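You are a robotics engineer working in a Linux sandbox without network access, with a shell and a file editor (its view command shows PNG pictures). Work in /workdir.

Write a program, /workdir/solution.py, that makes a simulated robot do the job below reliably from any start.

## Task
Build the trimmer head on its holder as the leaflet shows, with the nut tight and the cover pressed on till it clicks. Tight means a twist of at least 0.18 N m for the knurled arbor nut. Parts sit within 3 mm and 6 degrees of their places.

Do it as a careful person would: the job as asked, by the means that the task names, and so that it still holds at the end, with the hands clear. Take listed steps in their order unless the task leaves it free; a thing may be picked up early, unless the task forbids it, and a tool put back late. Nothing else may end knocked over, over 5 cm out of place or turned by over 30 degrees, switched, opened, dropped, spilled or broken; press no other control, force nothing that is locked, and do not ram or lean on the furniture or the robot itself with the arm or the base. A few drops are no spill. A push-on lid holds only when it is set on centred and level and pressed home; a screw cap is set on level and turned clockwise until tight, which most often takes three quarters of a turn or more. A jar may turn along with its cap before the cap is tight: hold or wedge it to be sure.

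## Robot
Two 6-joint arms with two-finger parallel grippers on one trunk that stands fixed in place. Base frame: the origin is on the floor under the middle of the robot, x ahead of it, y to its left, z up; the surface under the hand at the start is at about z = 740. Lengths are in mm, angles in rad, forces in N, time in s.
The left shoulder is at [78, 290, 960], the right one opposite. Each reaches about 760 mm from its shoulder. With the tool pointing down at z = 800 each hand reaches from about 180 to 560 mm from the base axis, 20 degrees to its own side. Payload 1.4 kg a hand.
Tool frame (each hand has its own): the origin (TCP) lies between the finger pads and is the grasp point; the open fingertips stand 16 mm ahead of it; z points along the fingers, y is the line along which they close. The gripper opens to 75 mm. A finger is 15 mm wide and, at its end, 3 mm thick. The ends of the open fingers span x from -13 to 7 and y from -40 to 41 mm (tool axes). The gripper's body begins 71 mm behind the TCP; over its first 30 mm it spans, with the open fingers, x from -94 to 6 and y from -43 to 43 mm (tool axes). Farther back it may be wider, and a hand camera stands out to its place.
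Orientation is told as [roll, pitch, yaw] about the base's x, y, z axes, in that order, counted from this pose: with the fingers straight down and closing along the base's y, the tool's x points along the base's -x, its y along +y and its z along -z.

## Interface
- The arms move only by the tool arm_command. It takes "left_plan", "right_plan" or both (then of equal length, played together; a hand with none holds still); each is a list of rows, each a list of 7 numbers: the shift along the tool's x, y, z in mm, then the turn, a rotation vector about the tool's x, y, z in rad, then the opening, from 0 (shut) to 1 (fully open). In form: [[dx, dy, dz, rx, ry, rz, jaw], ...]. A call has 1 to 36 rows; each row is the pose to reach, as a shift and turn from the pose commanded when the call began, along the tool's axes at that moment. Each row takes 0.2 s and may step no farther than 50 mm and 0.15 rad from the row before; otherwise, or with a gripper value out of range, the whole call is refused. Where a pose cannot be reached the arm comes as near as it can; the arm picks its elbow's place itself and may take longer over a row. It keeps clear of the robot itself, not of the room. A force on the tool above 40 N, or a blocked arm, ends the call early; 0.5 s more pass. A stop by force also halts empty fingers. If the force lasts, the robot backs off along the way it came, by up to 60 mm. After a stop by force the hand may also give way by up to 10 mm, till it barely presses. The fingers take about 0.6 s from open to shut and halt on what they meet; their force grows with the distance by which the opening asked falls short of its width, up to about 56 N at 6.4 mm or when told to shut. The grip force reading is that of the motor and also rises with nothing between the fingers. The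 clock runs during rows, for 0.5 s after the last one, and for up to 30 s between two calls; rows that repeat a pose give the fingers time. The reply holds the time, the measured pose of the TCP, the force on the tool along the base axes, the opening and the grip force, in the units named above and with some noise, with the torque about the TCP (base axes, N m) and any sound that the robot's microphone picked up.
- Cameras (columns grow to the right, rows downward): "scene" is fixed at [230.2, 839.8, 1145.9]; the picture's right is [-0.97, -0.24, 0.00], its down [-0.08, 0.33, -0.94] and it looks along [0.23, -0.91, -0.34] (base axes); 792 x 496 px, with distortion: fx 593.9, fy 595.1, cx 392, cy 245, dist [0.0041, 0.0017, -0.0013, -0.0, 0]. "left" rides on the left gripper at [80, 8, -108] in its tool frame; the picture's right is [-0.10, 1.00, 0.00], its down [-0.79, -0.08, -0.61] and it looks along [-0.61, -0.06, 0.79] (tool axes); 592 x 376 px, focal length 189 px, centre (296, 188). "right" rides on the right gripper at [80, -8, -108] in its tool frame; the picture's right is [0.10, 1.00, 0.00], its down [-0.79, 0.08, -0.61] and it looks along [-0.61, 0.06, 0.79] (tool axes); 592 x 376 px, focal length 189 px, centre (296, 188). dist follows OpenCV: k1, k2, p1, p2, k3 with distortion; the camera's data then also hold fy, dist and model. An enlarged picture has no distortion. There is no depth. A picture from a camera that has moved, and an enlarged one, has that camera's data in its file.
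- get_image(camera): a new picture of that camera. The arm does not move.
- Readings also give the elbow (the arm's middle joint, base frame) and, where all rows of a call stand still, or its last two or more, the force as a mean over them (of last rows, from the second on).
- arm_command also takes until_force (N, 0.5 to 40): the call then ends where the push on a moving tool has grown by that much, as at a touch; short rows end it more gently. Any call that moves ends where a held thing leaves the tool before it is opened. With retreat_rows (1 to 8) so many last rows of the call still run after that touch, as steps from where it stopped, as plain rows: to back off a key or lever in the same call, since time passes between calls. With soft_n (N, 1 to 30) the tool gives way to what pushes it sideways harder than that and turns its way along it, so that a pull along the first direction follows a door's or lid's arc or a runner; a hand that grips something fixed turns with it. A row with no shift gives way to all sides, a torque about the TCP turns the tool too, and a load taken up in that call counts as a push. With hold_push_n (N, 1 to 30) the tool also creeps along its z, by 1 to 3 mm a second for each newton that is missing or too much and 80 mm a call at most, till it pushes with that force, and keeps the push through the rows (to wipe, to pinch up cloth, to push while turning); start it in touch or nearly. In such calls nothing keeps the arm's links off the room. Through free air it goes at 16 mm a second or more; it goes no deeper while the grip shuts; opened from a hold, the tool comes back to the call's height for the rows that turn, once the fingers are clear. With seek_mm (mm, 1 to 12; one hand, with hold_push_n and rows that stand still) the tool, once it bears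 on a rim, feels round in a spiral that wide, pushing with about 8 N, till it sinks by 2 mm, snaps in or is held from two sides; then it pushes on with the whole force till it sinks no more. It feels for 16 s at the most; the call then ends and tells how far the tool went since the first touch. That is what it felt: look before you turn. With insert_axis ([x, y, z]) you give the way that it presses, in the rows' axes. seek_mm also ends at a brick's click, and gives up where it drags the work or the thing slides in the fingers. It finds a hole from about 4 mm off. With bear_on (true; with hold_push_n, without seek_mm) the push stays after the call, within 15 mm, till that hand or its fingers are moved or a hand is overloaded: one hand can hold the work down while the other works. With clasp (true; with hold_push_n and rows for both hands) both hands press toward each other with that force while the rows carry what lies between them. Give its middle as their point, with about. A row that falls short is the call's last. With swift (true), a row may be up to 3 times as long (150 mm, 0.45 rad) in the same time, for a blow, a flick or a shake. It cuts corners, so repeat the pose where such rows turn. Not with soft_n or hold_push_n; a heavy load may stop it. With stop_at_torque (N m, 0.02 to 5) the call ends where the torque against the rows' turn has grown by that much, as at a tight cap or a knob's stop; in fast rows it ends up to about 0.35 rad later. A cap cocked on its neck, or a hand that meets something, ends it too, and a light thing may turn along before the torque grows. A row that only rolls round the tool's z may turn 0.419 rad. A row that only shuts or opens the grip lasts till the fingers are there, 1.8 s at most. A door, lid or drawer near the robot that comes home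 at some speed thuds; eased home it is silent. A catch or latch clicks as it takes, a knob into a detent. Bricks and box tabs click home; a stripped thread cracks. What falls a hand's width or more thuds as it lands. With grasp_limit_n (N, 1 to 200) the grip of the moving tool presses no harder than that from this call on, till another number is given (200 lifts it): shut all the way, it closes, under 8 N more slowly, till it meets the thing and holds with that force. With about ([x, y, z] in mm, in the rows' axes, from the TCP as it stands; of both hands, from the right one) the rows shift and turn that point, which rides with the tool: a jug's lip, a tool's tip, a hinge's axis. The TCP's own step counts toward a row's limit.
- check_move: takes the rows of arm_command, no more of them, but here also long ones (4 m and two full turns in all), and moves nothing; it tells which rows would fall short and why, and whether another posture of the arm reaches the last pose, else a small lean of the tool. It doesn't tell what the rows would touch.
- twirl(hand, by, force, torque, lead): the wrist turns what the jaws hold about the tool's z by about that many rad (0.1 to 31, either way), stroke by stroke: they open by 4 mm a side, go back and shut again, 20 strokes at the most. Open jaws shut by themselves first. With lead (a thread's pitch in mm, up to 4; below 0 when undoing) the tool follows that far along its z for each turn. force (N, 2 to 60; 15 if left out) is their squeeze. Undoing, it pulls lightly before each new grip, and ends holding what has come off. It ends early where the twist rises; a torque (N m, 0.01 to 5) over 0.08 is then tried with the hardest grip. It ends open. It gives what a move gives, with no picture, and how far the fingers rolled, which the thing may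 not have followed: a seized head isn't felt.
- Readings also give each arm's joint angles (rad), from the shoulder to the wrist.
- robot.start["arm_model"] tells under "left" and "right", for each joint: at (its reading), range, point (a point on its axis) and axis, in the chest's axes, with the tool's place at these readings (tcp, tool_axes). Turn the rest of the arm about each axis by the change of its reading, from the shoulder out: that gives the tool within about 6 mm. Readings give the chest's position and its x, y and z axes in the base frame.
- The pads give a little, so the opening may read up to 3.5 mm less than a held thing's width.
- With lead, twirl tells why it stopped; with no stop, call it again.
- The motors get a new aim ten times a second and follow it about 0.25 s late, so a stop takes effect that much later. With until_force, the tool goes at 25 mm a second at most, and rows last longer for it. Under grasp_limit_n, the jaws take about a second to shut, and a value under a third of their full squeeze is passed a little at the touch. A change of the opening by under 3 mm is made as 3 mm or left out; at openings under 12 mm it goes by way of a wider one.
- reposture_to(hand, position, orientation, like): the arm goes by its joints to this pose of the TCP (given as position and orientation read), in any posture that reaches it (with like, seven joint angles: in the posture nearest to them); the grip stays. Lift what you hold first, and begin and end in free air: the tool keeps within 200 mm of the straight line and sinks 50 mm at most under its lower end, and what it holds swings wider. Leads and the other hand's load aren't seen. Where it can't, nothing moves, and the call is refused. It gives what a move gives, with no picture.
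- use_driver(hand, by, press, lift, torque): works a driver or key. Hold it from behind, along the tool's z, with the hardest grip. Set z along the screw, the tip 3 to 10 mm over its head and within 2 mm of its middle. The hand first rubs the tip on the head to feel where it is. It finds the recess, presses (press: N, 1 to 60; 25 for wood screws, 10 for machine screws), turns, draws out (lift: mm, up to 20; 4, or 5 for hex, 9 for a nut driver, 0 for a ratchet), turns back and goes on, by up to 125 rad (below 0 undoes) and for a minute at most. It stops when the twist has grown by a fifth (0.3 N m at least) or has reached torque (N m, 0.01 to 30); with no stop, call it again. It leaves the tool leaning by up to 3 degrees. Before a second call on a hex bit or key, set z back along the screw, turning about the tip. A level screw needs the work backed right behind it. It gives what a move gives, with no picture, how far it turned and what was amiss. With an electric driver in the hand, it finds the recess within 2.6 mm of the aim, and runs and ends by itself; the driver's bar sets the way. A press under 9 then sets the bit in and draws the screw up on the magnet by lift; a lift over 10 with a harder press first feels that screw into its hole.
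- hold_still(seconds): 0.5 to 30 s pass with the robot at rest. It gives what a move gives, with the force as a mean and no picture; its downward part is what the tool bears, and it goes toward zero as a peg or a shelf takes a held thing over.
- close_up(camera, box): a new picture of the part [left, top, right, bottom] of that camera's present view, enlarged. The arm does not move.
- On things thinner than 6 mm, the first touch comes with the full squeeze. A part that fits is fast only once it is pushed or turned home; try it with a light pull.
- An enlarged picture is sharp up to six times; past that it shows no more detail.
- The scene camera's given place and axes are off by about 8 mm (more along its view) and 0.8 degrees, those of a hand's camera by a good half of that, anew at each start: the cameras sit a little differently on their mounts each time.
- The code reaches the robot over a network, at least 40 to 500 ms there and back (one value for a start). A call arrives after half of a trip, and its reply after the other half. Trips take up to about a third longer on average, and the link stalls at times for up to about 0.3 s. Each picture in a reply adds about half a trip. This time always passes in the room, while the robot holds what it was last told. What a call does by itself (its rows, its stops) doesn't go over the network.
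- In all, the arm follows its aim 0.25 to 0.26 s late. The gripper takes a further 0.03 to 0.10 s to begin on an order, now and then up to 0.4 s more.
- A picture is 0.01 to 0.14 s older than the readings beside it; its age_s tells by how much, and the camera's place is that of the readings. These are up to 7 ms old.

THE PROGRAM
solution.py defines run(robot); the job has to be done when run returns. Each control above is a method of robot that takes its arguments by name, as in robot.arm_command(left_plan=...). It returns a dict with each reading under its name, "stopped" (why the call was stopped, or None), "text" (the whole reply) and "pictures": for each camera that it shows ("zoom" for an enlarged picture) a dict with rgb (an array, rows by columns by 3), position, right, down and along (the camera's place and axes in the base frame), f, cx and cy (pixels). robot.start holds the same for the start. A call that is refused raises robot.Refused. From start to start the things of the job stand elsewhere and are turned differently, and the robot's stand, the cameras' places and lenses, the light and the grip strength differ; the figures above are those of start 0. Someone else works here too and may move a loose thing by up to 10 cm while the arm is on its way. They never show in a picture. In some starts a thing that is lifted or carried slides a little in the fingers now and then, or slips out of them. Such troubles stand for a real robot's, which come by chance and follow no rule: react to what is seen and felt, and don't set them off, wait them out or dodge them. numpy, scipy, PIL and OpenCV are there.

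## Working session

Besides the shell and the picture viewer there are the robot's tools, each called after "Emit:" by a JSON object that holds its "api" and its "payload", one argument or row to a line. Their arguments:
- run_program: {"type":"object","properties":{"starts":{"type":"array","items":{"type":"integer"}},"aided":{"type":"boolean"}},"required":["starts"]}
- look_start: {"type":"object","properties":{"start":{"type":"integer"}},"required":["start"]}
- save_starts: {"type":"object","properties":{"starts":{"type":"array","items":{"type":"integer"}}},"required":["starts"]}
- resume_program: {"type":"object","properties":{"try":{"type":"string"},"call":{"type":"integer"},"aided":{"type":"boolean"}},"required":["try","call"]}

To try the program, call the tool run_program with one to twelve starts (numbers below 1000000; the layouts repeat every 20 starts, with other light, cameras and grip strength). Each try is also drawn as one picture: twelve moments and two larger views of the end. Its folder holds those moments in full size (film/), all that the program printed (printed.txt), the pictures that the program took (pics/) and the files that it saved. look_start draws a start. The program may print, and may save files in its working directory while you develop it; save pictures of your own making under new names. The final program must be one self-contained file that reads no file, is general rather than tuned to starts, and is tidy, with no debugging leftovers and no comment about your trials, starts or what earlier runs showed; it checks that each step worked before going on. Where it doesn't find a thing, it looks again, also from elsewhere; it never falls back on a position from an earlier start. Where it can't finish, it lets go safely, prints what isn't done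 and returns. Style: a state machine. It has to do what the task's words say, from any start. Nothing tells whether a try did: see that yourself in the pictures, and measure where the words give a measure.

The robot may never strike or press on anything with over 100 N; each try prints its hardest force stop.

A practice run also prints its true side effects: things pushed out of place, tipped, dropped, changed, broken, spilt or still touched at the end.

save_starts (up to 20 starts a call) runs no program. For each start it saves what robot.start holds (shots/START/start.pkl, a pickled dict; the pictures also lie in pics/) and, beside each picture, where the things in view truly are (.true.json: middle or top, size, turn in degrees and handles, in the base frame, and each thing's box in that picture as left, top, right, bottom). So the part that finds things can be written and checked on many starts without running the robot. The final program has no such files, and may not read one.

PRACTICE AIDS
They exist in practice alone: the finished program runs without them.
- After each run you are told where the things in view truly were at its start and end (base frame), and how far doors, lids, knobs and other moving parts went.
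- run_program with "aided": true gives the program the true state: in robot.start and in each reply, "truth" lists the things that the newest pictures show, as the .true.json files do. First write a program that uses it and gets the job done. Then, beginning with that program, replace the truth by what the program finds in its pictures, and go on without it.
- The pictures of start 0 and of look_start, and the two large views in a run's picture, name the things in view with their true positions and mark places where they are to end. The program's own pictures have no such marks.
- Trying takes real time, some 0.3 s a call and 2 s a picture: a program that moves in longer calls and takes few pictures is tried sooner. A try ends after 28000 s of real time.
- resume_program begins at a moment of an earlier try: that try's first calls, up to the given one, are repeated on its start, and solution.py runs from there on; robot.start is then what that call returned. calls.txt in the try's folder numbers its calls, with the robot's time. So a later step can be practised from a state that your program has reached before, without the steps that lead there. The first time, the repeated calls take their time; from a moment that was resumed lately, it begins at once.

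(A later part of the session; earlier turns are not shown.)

View /tmp/m0.png

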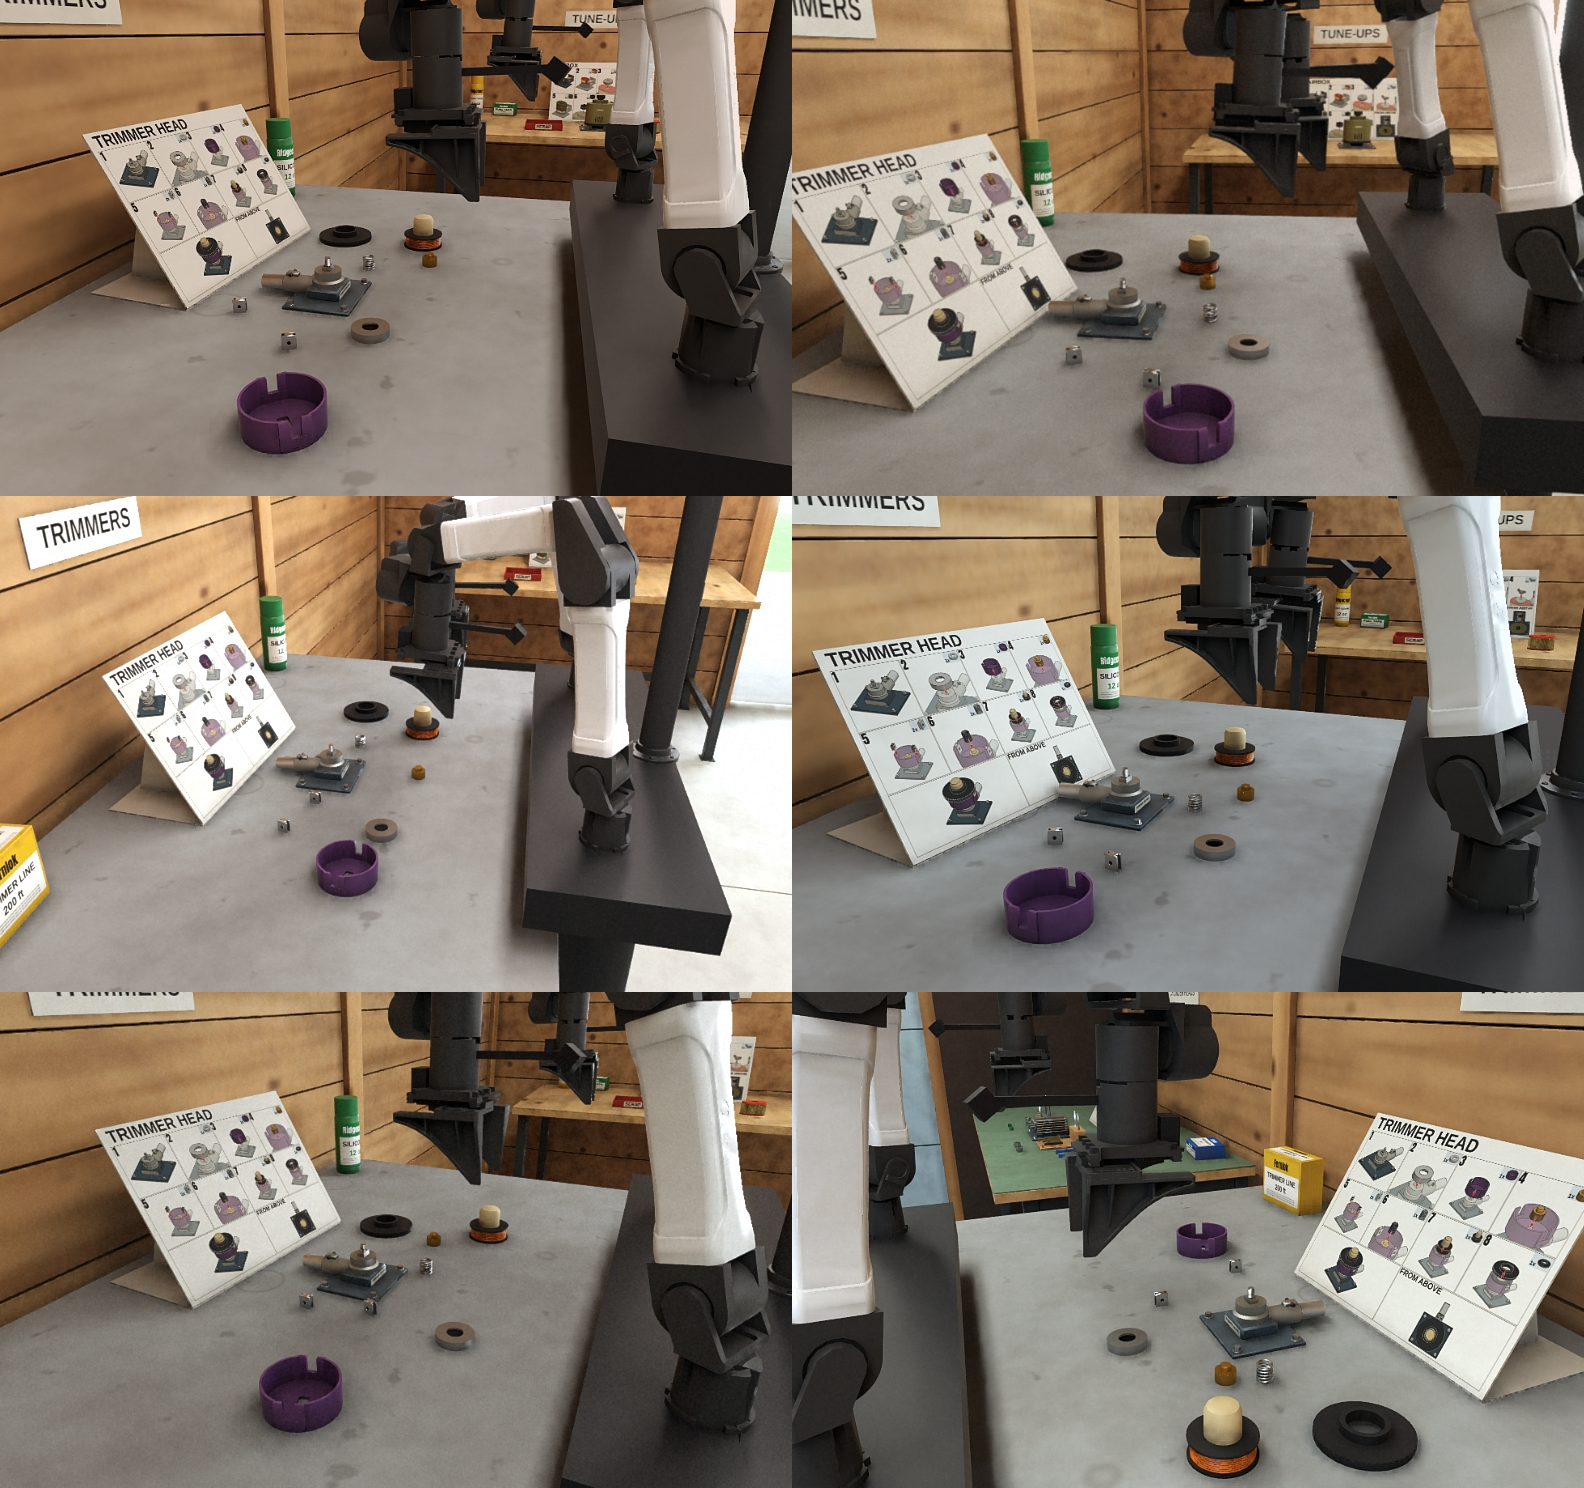

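View /tmp/m2.png

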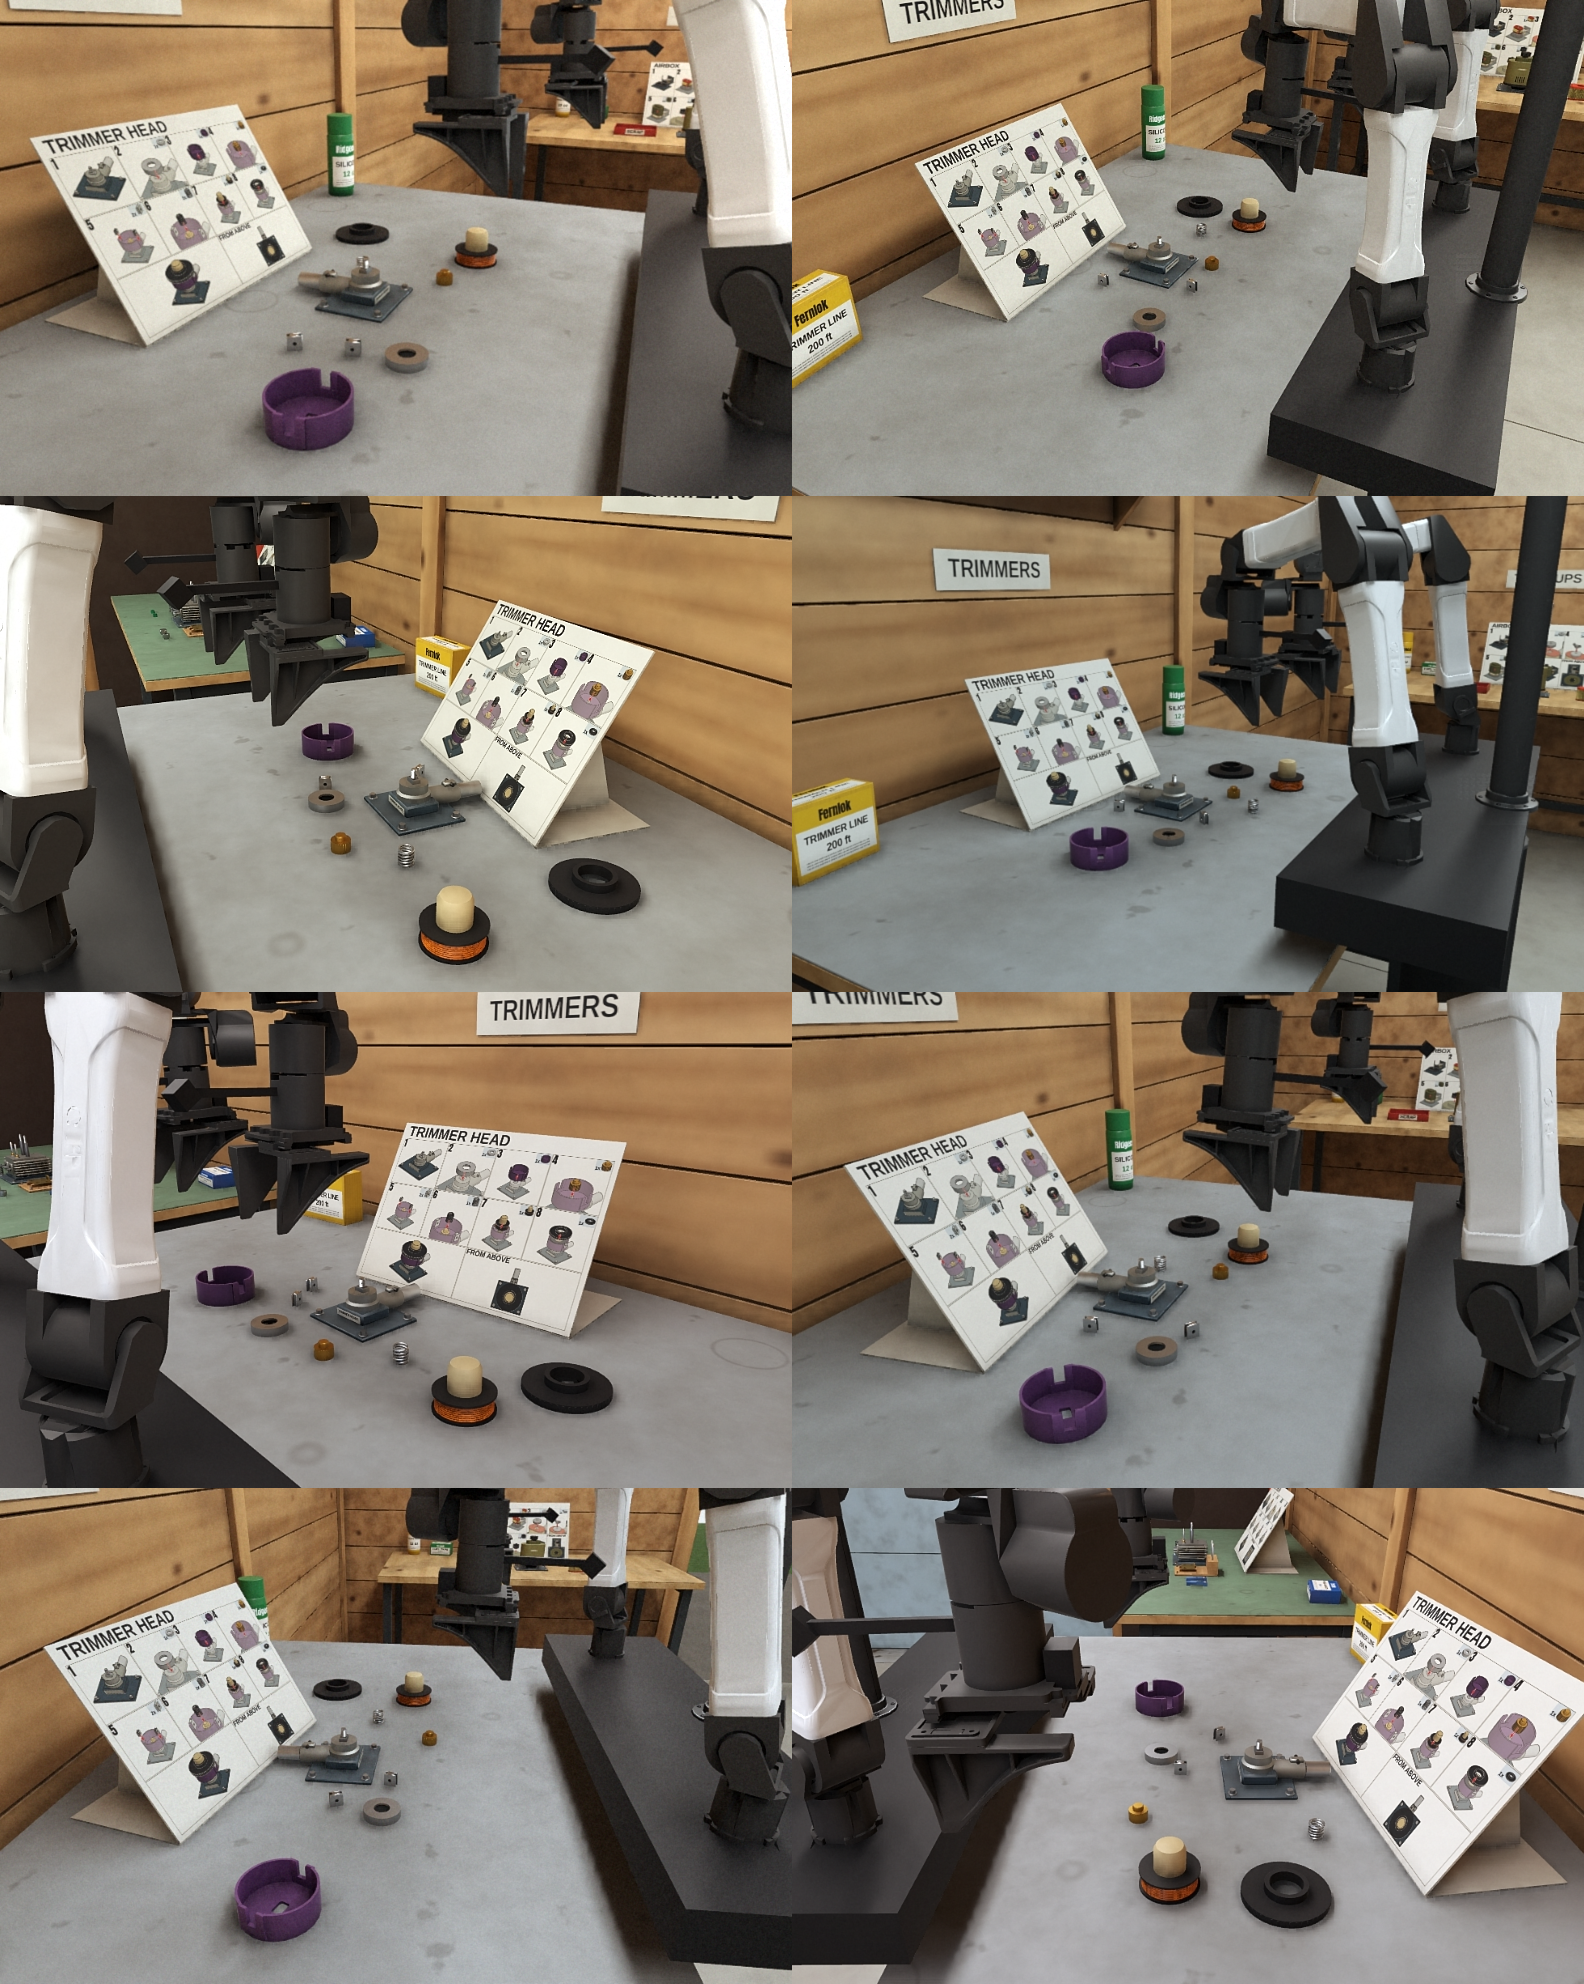

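```bash
cd /workdir; cat > solution.py <<'EOF'
import numpy as np, json
def run(robot):
    print({k:v for k,v in robot.start.items() if k not in ('pictures','arm_model','text')})
    t=robot.start.get('truth')
    print(t)
    for box in ([20,140,200,260],[150,130,330,250],[50,215,220,370],[180,200,340,330],[250,250,400,345],[200,360,340,460],[240,315,360,385],[390,220,480,320],[320,220,420,285],[380,320,450,375]):
        r=robot.close_up(camera='scene',box=box)
        print(r['text'], {k:(v.shape if k=='rgb' else v) for k,v in r['pictures']['zoom'].items()})
EOF
```

```text
(no output)
```

Emit:
{"api": "run_program", "payload": {
  "starts": [3],
  "aided": true
}}

```text
start 3: the program ran to its end; ended at 2 s after 10 calls; force stops 0; side effects: none; picture: runs/002_start3/film.png
truly, at the start (base frame, mm): guard cup middle [376.0, 86.0, 746.0], turned -98.0 degrees; spool housing middle [492.0, 307.0, 759.0], turned -92.0 degrees; line eyelet middle [481.0, 178.0, 751.0], turned -99.0 degrees; line eyelet middle [589.0, 141.0, 751.0], turned -68.0 degrees; spool spring middle [451.0, -39.0, 752.0], turned -123.0 degrees; wound spool middle [465.0, -288.0, 771.0], turned -110.0 degrees; knurled arbor nut middle [391.0, -112.0, 751.0], turned -121.0 degrees; spool cover middle [613.0, -312.0, 750.0], turned -62.0 degrees
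truly, at the end (base frame, mm): guard cup middle [376.0, 86.0, 746.0], turned -98.0 degrees; spool housing middle [492.0, 307.0, 759.0], turned -92.0 degrees; line eyelet middle [481.0, 178.0, 751.0], turned -99.0 degrees; line eyelet middle [589.0, 141.0, 751.0], turned -68.0 degrees; spool spring middle [451.0, -39.0, 752.0], turned -123.0 degrees; wound spool middle [465.0, -288.0, 771.0], turned -110.0 degrees; knurled arbor nut middle [391.0, -112.0, 751.0], turned -121.0 degrees; spool cover middle [613.0, -312.0, 750.0], turned -62.0 degrees
69.0, 'cx': 1027.8, 'cy': 476.9, 'age_s': 0.087, 'rgb': (498, 792, 3)}
3.22 times; it has an f, cx and cy of its own {'position': array([ 119.9,  844.7, 1142.2]), 'right': array([-0.9292, -0.3696,  0.    ]), 'down': array([-0.1065,  0.2677, -0.9576]), 'along': array([ 0.354 , -0.8898, -0.2881]), 'f': 2142.1, 'cx': 1222.3, 'cy': 96.0, 'age_s': 0.094, 'rgb': (498, 792, 3)}
3.84 times; it has an f, cx and cy of its own {'position': array([ 119.9,  844.7, 1142.2]), 'right': array([-0.9292, -0.3696,  0.    ]), 'down': array([-0.1065,  0.2677, -0.9576]), 'along': array([ 0.354 , -0.8898, -0.2881]), 'f': 2553.7, 'cx': 902.3, 'cy': 172.2, 'age_s': 0.111, 'rgb': (498, 792, 3)}
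5.25 times; it has an f, cx and cy of its own {'position': array([ 119.9,  844.7, 1142.2]), 'right': array([-0.9292, -0.3696,  0.    ]), 'down': array([-0.1065,  0.2677, -0.9576]), 'along': array([ 0.354 , -0.8898, -0.2881]), 'f': 3494.8, 'cx': 747.8, 'cy': -26.4, 'age_s': 0.108, 'rgb': (498, 792, 3)}
4.99 times; it has an f, cx and cy of its own {'position': array([ 119.9,  844.7, 1142.2]), 'right': array([-0.9292, -0.3696,  0.    ]), 'down': array([-0.1065,  0.2677, -0.9576]), 'along': array([ 0.354 , -0.8898, -0.2881]), 'f': 3319.6, 'cx': 1004.4, 'cy': -572.8, 'age_s': 0.088, 'rgb': (498, 792, 3)}
6.60 times; it has an f, cx and cy of its own {'position': array([ 119.9,  844.7, 1142.2]), 'right': array([-0.9292, -0.3696,  0.    ]), 'down': array([-0.1065,  0.2677, -0.9576]), 'along': array([ 0.354 , -0.8898, -0.2881]), 'f': 4393.0, 'cx': 1003.0, 'cy': -442.8, 'age_s': 0.105, 'rgb': (498, 792, 3)}
4.99 times; it has an f, cx and cy of its own {'position': array([ 119.9,  844.7, 1142.2]), 'right': array([-0.9292, -0.3696,  0.    ]), 'down': array([-0.1065,  0.2677, -0.9576]), 'along': array([ 0.354 , -0.8898, -0.2881]), 'f': 3322.2, 'cx': 181.3, 'cy': 124.4, 'age_s': 0.065, 'rgb': (498, 792, 3)}
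7.67 times; it has an f, cx and cy of its own {'position': array([ 119.9,  844.7, 1142.2]), 'right': array([-0.9292, -0.3696,  0.    ]), 'down': array([-0.1065,  0.2677, -0.9576]), 'along': array([ 0.354 , -0.8898, -0.2881]), 'f': 5107.4, 'cx': 564.8, 'cy': 191.4, 'age_s': 0.082, 'rgb': (498, 792, 3)}
9.06 times; it has an f, cx and cy of its own {'position': array([ 119.9,  844.7, 1142.2]), 'right': array([-0.9292, -0.3696,  0.    ]), 'down': array([-0.1065,  0.2677, -0.9576]), 'along': array([ 0.354 , -0.8898, -0.2881]), 'f': 6029.8, 'cx': 187.8, 'cy': -678.3, 'age_s': 0.099, 'rgb': (498, 792, 3)}
```

```bash
cd /workdir; ls runs/002_start3 runs/002_start3/*/; head -c 3000 runs/002_start3/printed.txt; cat runs/002_start3/calls.txt; cat > /tmp/mont.py <<'EOF'
import sys
from PIL import Image
def mont(files,out,cols=2,scale=1.0):
    ims=[Image.open(f).convert('RGB') for f in files]
    w=int(max(i.width for i in ims)*scale);h=int(max(i.height for i in ims)*scale)
    W=Image.new('RGB',(w*cols,h*((len(ims)+cols-1)//cols)))
    for j,i in enumerate(ims):
        W.paste(i.resize((int(i.width*scale),int(i.height*scale)),Image.LANCZOS),(w*(j%cols),h*(j//cols)))
    W.save(out)
if __name__=='__main__':
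    mont(sys.argv[4:],sys.argv[1],int(sys.argv[2]),float(sys.argv[3]))
EOF
cp /tmp/mont.py /workdir/mont.py
python3 mont.py /tmp/a.png 2 1 $(ls runs/002_start3/pics/*zoom*.png | head -4); python3 mont.py /tmp/b.png 2 1 $(ls runs/002_start3/pics/*zoom*.png | tail -6)
```

```text
runs/002_start3:
calls.txt
film
film.png
pics
printed.txt
solution.py

runs/002_start3/film/:
00_0s.png
01_0s.png
02_0s.png
03_0s.png
04_0s.png
05_0s.png
06_2s.png
07_2s.png
08_2s.png
09_2s.png
10_2s.png
11_2s.png

runs/002_start3/pics/:
000_left.json
000_left.png
000_right.json
000_right.png
000_scene.json
000_scene.png
001_zoom.json
001_zoom.png
002_zoom.json
002_zoom.png
003_zoom.json
003_zoom.png
004_zoom.json
004_zoom.png
005_zoom.json
005_zoom.png
006_zoom.json
006_zoom.png
007_zoom.json
007_zoom.png
008_zoom.json
008_zoom.png
009_zoom.json
009_zoom.png
010_zoom.json
010_zoom.png
{'stopped': None, 'clock': 0.0, 'left_position': [307.8, 125.7, 985.2], 'left_orientation': [-0.01, 0.0, -0.005], 'left_wrist_force': [0.1, -0.7, 0.4], 'left_torque': [-0.01, 0.0, 0.02], 'left_finger_gap': 75.0, 'left_grip_force': 0.0, 'left_joint angles': [0.534, 0.255, 0.0, 1.518, 1.363, 1.56, 0.529], 'left_elbow': [134.9, 256.0, 1215.0], 'right_position': [306.6, -139.3, 986.8], 'right_orientation': [0.003, -0.018, 0.002], 'right_wrist_force': [0.0, -0.3, 0.1], 'right_torque': [0.02, 0.0, 0.0], 'right_finger_gap': 75.0, 'right_grip_force': 0.1, 'right_joint angles': [0.508, 0.215, 0.0, 1.557, 1.353, 1.576, 0.506], 'right_elbow': [126.1, -263.1, 1218.2], 'chest position': [0.0, -0.1, 960.0], 'chest axes': [[1.0, -0.0002, 0.0], [0.0002, 1.0, 0.0], [0.0, 0.0, 1.0]], 'truth': [{'name': 'guard cup', 'centre': [376.0, 86.0, 746.0], 'size': [56.0, 56.0, 13.0], 'yaw': -98.0, 'tilt': 0, 'foot_top_z': [740.0, 753.0]}, {'name':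 'spool housing', 'centre': [492.0, 307.0, 759.0], 'size': [96.0, 96.0, 38.0], 'yaw': -92.0, 'tilt': 0, 'foot_top_z': [740.0, 778.0]}, {'name': 'line eyelet', 'centre': [481.0, 178.0, 751.0], 'size': [10.0, 20.0, 22.0], 'yaw': -99.0, 'tilt': 0, 'foot_top_z': [740.0, 761.0]}, {'name': 'line eyelet', 'centre': [589.0, 141.0, 751.0], 'size': [10.0, 20.0, 22.0], 'yaw': -68.0, 'tilt': 0, 'foot_top_z': [740.0, 761.0]}, {'name': 'spool spring', 'centre': [451.0, -39.0, 752.0], 'size': [22.0, 21.0, 24.0], 'yaw': -123.0, 'tilt': 0, 'foot_top_z': [740.0, 764.0]}, {'name': 'wound spool', 'centre': [465.0, -288.0, 771.0], 'size': [77.0, 77.0, 63.0], 'yaw': -110.0, 'tilt': 0, 'foot_top_z': [740.0, 803.0]}, {'name': 'knurled arbor nut', 'centre': [391.0, -112.0, 751.0], 'size': [27.0, 27.0, 23.0], 'yaw': -121.0, 'tilt': 0, 'foot_top_z': [740.0, 763.0]}, {'name': 'spool cover', 'centre': [613.0, -312.0, 750.0], 'size': [109.0, 109.0, 21.0], 'yaw': -62.0, 'tilt': 0, 'foot_top_z': [740.0, 761.0]}]}
[{'name': 'guard cup', 'centre': [376.0, 86.0, 746.0], 'size': [56.0, 56.0, 13.0], 'yaw': -98.0, 'tilt': 0, 'foot_top_z': [740.0, 753.0]}, {'name': 'spool housing', 'centre': [492.0, 307.0, 759.0], 'size': [96.0, 96.0, 38.0], 'yaw': -92.0, 'tilt': 0, 'foot_top_z': [740.0, 778.0]}, {'name': 'line eyelet', 'centre': [481.0, 178.0, 751.0], 'size': [10.0, 20.0, 22.0], 'yaw': -99.0, 'tilt': 0, 'foot_top_z': [740.0, 761.0]}, {'name': 'line eyelet', 'centre': [589.0, 141.0, 751.0], 'size': [10.0, 20.0, 22.0], 'yaw': -68.0, 'tilt': 0, 'foot_top_z': [740.0, 761.0]}, {'name': 'spool spring', 'centre': [451.0, -39.0, 752.0], 'size': [22.0, 21.0, 24.0], 'yaw': -123.0, 'tilt': 0, 'foot_top_z': [740.0, 764.0]}, {'name': 'wound spool', 'centre': [465.0, -288.0, 771.0], 'size': [77.0, 77.0, 63.0], 'yaw': -110.0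, 'tilt': 0, 'foot_top_z': [740.0, 803.0]}, {'name': 'knurled arbor nut', 'centre': [391.0, -112.0, 751.0], 'size': [27.0, 27.0, 23.0], 'yaw': -121.0, 'tilt': 0, 'foot_top_z': [740.0, 763.0]}, {'name': 'spool cover', 'centre': [613.0, -312.0, 750.0], 'size': [109.1 0.1 s close_up
2 0.4 s close_up
3 0.5 s close_up
4 0.7 s close_up
5 0.8 s close_up
6 1.0 s close_up
7 1.1 s close_up
8 1.3 s close_up
9 1.4 s close_up
10 1.6 s close_up
```

View /tmp/a.png

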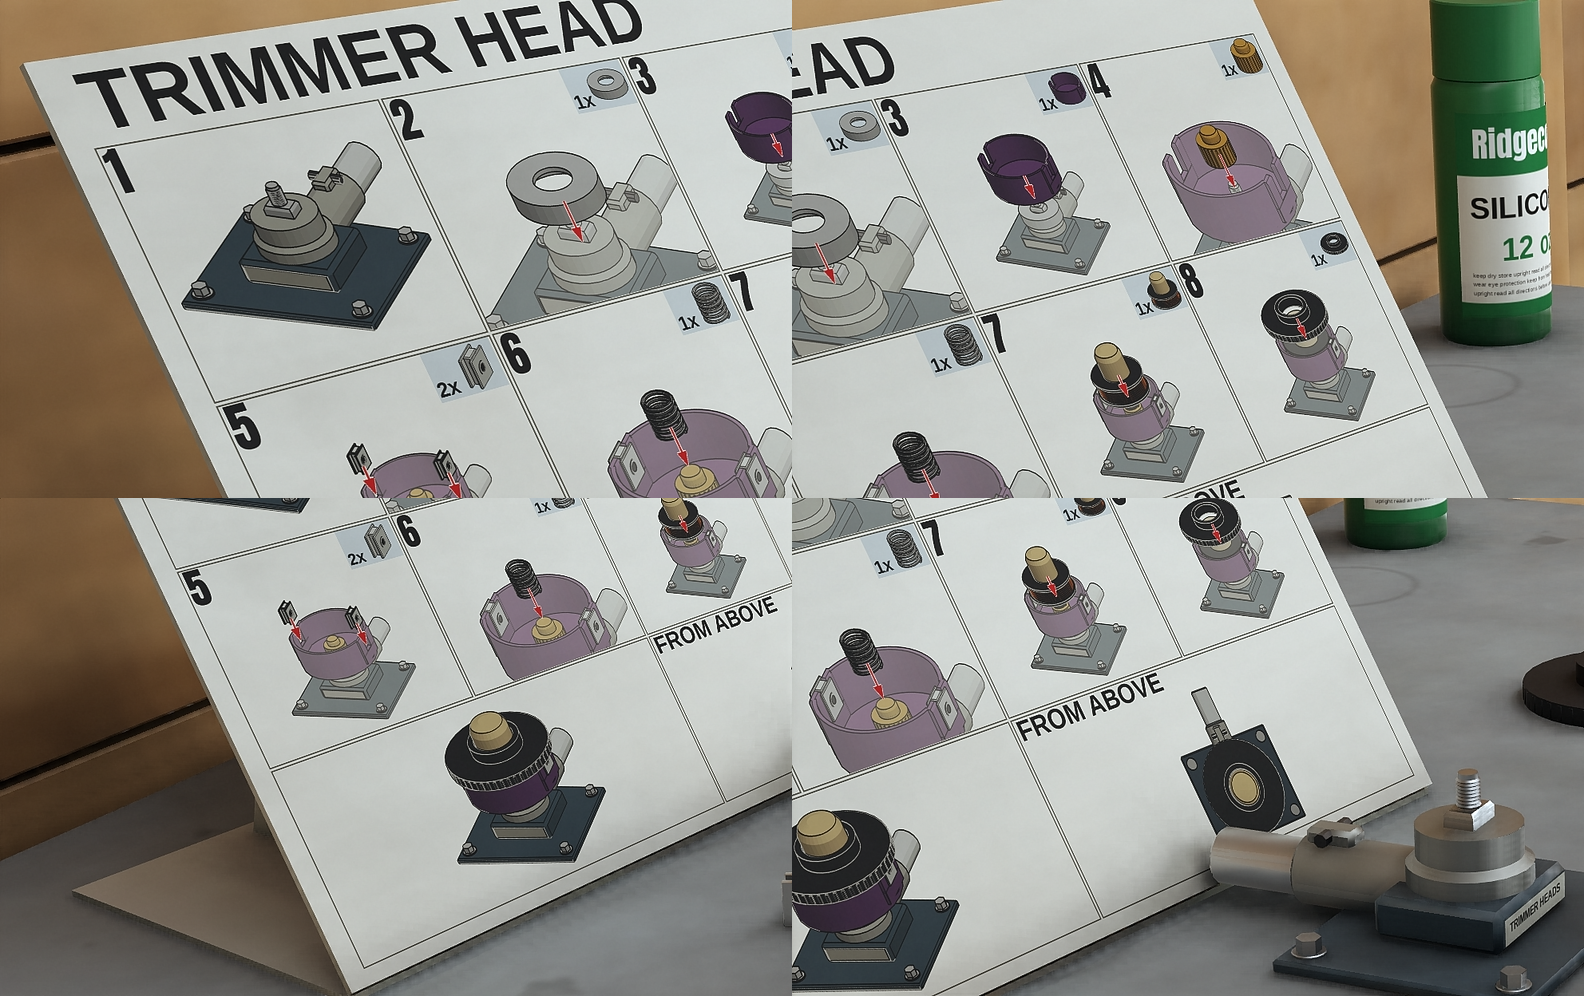

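View /tmp/b.png

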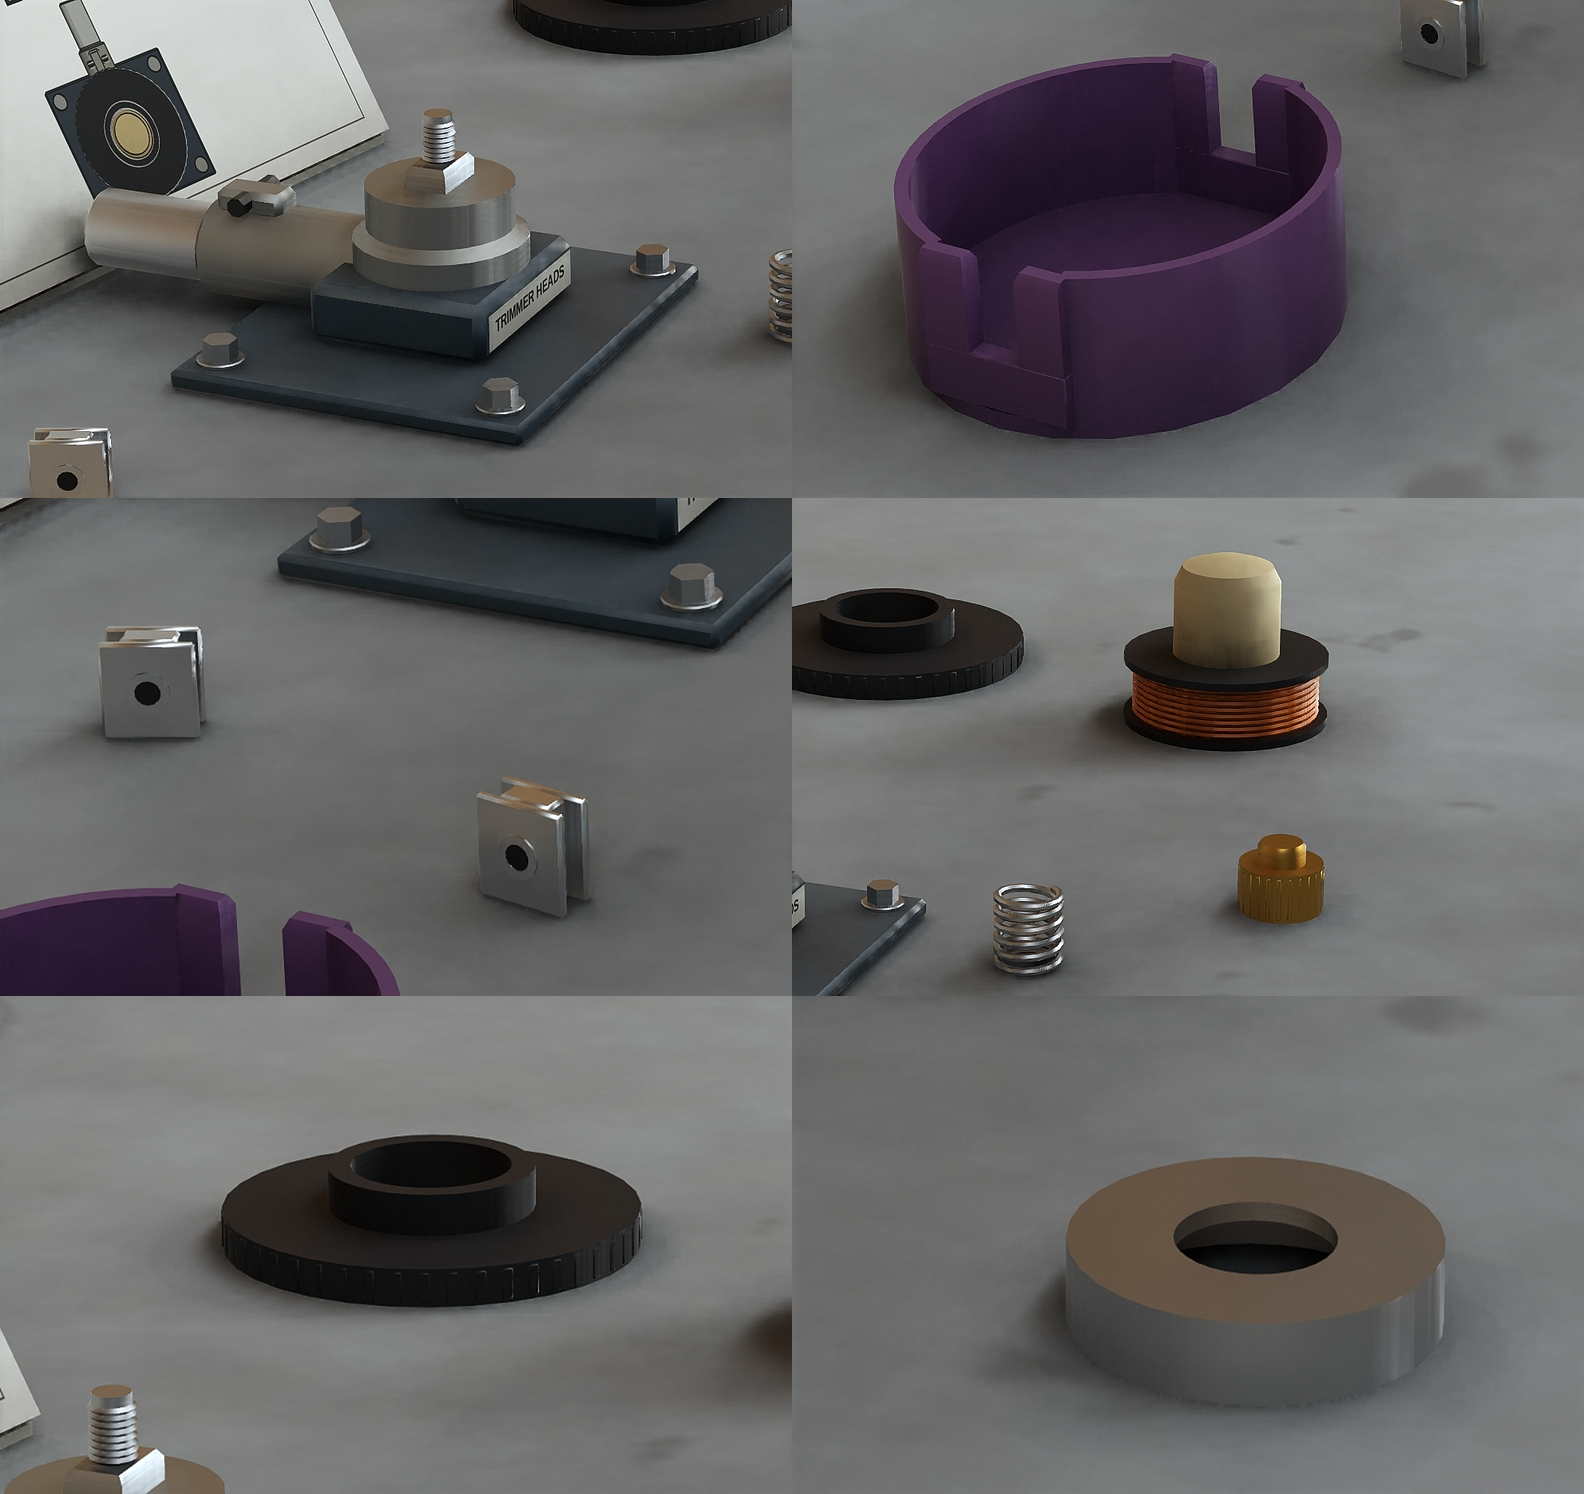

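```bash
cd /workdir; cat > solution.py <<'EOF'
import numpy as np, json, pickle, time, os
from scipy.spatial.transform import Rotation as Rot
R0=np.diag([-1.,1.,-1.])
def pose(r,h):
    return np.array(r[h+'_position']), Rot.from_euler('xyz',r[h+'_orientation']).as_matrix()@R0
def run(robot):
    print(os.getcwd(), os.listdir('.'), os.cpu_count(), [m for m in dir(robot) if not m.startswith('_')])
    log=[]
    last=[robot.start]
    def call(name,**k):
        t=time.time()
        r=getattr(robot,name)(**k)
        log.append((name,k,{a:b for a,b in r.items() if a!='pictures'},{c:{a:b for a,b in p.items() if a!='rgb'} for c,p in r.get('pictures',{}).items()}))
        if 'left_position' in r: last[0]=r
        print(len(log),name,list(r.get('pictures',{})),'%.1fs'%(time.time()-t))
        return r
    cmd={h:pose(robot.start,h) for h in ('left','right')}
    def go(h,p,R,jaw=1.0,step=30,hold=1):
        p=np.array(p,float)
        p0,Rc=cmd[h]
        d=Rc.T@(p-p0); w=Rot.from_matrix(Rc.T@R).as_rotvec()
        n=int(max(1,np.ceil(np.linalg.norm(d)/step),np.ceil(np.linalg.norm(w)/0.12)))
        rows=[list(d*(i+1)/n)+list(w*(i+1)/n)+[jaw] for i in range(n)]
        rows+= [rows[-1]]*hold
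        r=call('arm_command',**{h+'_plan':[[float(x) for x in q] for q in rows]})
        cmd[h]=(p,R)
        pm,Rm=pose(r,h)
        print('  err',np.round(pm-p,1),np.round(np.degrees(Rot.from_matrix(Rm@R.T).as_rotvec()),2),r[h+'_wrist_force'],r[h+'_torque'],r['stopped'])
        return r
    def ori(yaw=0,pitch=0,roll=0): return Rot.from_euler('xyz',np.radians([roll,pitch,yaw])).as_matrix()@R0
    go('right',[300,-350,985],ori())
    r=go('left',[520,0,900],ori()); print(r['text'])
    r=call('get_image',camera='left'); print(r['text'])
    r=call('close_up',camera='left',box=[196,125,396,251]); print(r['text'])
    go('left',[540,0,840],ori())
    call('get_image',camera='left')
    call('close_up',camera='left',box=[196,125,396,251])
    call('close_up',camera='scene',box=[250,120,550,330])
    for i in range(8):
        go('left',[540+i+1,0,840],ori(),hold=0)
    for i in range(8):
        go('left',[547-i,0,840],ori(),hold=0)
    for i in range(8):
        go('left',[540,i+1,840],ori(),hold=0)
    for i in range(8):
        go('left',[540,7-i,840],ori(),hold=0)
    for i in range(8):
        go('left',[540,0,841+i],ori(),hold=0)
    for i in range(8):
        go('left',[540,0,847-i],ori(),hold=0)
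    go('left',[540,0,840],ori(),jaw=0.13,hold=4)
    call('get_image',camera='left')
    call('close_up',camera='left',box=[196,125,396,251])
    call('close_up',camera='scene',box=[250,120,550,330])
    r=call('hold_still',seconds=2); print(r['text'])
    r=call('check_move',left_plan=[[-200,0,0,0,0,0,1]]); print(r)
    pickle.dump(log,open('log.pkl','wb'))
EOF
```

```text
(no output)
```

Emit:
{"api": "run_program", "payload": {
  "starts": [3]
}}

```text
start 3: the program ran to its end; ended at 51 s after 62 calls; force stops 0; side effects: none; picture: runs/003_start3/film.png
truly, at the start (base frame, mm): guard cup middle [376.0, 86.0, 746.0], turned -98.0 degrees; spool housing middle [492.0, 307.0, 759.0], turned -92.0 degrees; line eyelet middle [481.0, 178.0, 751.0], turned -99.0 degrees; line eyelet middle [589.0, 141.0, 751.0], turned -68.0 degrees; spool spring middle [451.0, -39.0, 752.0], turned -123.0 degrees; wound spool middle [465.0, -288.0, 771.0], turned -110.0 degrees; knurled arbor nut middle [391.0, -112.0, 751.0], turned -121.0 degrees; spool cover middle [613.0, -312.0, 750.0], turned -62.0 degrees
truly, at the end (base frame, mm): guard cup middle [376.0, 86.0, 746.0], turned -98.0 degrees; spool housing middle [492.0, 307.0, 759.0], turned -92.0 degrees; line eyelet middle [481.0, 178.0, 751.0], turned -99.0 degrees; line eyelet middle [589.0, 141.0, 751.0], turned -68.0 degrees; spool spring middle [451.0, -39.0, 752.0], turned -123.0 degrees; wound spool middle [465.0, -288.0, 771.0], turned -110.0 degrees; knurled arbor nut middle [391.0, -112.0, 751.0], turned -121.0 degrees; spool cover middle [613.0, -312.0, 750.0], turned -62.0 degrees; leaflet middle [773.0, 47.0, 873.0], turned -100.0 degrees
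mmand [] 0.4s
  err [-95.1  55.5  39.7] [-0.8  -0.4  -0.29] [-1.2, 0.8, -0.4] [-0.03, 0.01, -0.02] None
48 arm_command [] 0.4s
  err [-95.7  56.3  38.8] [-0.69 -0.17 -0.29] [-2.3, 2.2, 0.1] [0.0, 0.0, -0.02] None
49 arm_command [] 0.4s
  err [-95.   55.6  40.2] [-0.8  -0.4  -0.29] [-4.6, 3.6, -1.8] [0.0, -0.01, -0.04] None
50 arm_command [] 0.7s
  err [-94.3  55.7  41.7] [-0.92 -0.51 -0.29] [2.1, -1.2, 0.9] [0.01, 0.04, 0.0] None
51 arm_command [] 0.4s
  err [-94.5  55.5  42.4] [-0.8  -0.51 -0.29] [0.0, -0.8, -0.3] [0.03, 0.04, -0.02] None
52 arm_command [] 0.4s
  err [-94.4  55.5  42.7] [-0.92 -0.51 -0.29] [-2.0, 1.6, 0.5] [-0.03, 0.0, -0.02] None
53 arm_command [] 0.4s
  err [-93.9  55.2  43.6] [-0.92 -0.57 -0.35] [1.3, -0.1, 0.8] [-0.02, 0.04, 0.01] None
54 arm_command [] 0.4s
  err [-93.8  55.   44.4] [-0.92 -0.68 -0.35] [0.4, 0.8, 1.2] [-0.01, 0.04, -0.02] None
55 arm_command [] 0.4s
  err [-93.3  54.8  43.9] [-1.03 -0.8  -0.29] [3.7, -1.8, 1.4] [-0.01, 0.04, -0.03] None
56 arm_command [] 0.4s
  err [-94.2  55.4  41.3] [-0.8  -0.4  -0.29] [1.5, -1.3, 0.6] [-0.01, 0.03, -0.02] None
57 arm_command [] 1.1s
  err [-94.5  55.7  41.2] [-0.69 -0.28 -0.35] [-3.3, 1.7, 0.2] [-0.03, 0.05, -0.02] None
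58 get_image ['left'] 0.4s
59 close_up ['zoom'] 0.4s
60 close_up ['zoom'] 1.0s
61 hold_still [] 1.2s
clock: 50.6
left_position: [445.5, 55.7, 881.2]
left_orientation: [-0.012, -0.005, -0.006]
left_wrist_force: [-3.0, 1.7, -1.0]
left_mean force: [-2.31, 1.53, -0.38]
left_torque: [-0.01, 0.02, 0.01]
left_finger_gap: 10.0
left_grip_force: 0.0
left_joint angles: [0.515, 0.983, 0.0, 0.77, 1.379, 1.562, 0.51]
left_elbow: [268.1, 182.1, 1107.0]
right_position: [299.0, -350.5, 985.0]
right_orientation: [-0.007, 0.0, 0.0]
right_wrist_force: [-0.8, 0.6, -0.3]
right_mean force: [-0.61, 0.42, -0.18]
right_torque: [-0.06, -0.02, -0.02]
right_finger_gap: 75.0
right_grip_force: 0.1
right_joint angles: [-0.173, 0.058, 0.0, 1.747, 1.337, 1.578, -0.173]
right_elbow: [94.7, -306.2, 1223.9]
chest position: [0.0, -0.1, 960.0]
chest axes: [[1.0, 0.0, 0.0], [0.0, 1.0, 0.0], [0.0, 0.0, 1.0]]
62 check_move [] 0.4s
{'stopped': None, 'text': 'left hand would fall short: row 1 (row 1: joint 4 at its end (1 is at the shoulder); short by 180.0 mm and 0.0 rad; no clear posture reaches the last pose from here)', 'left hand would fall short': 'row 1 (row 1: joint 4 at its end (1 is at the shoulder); short by 180.0 mm and 0.0 rad; no clear posture reaches the last pose from here)', 'pictures': {}}
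```

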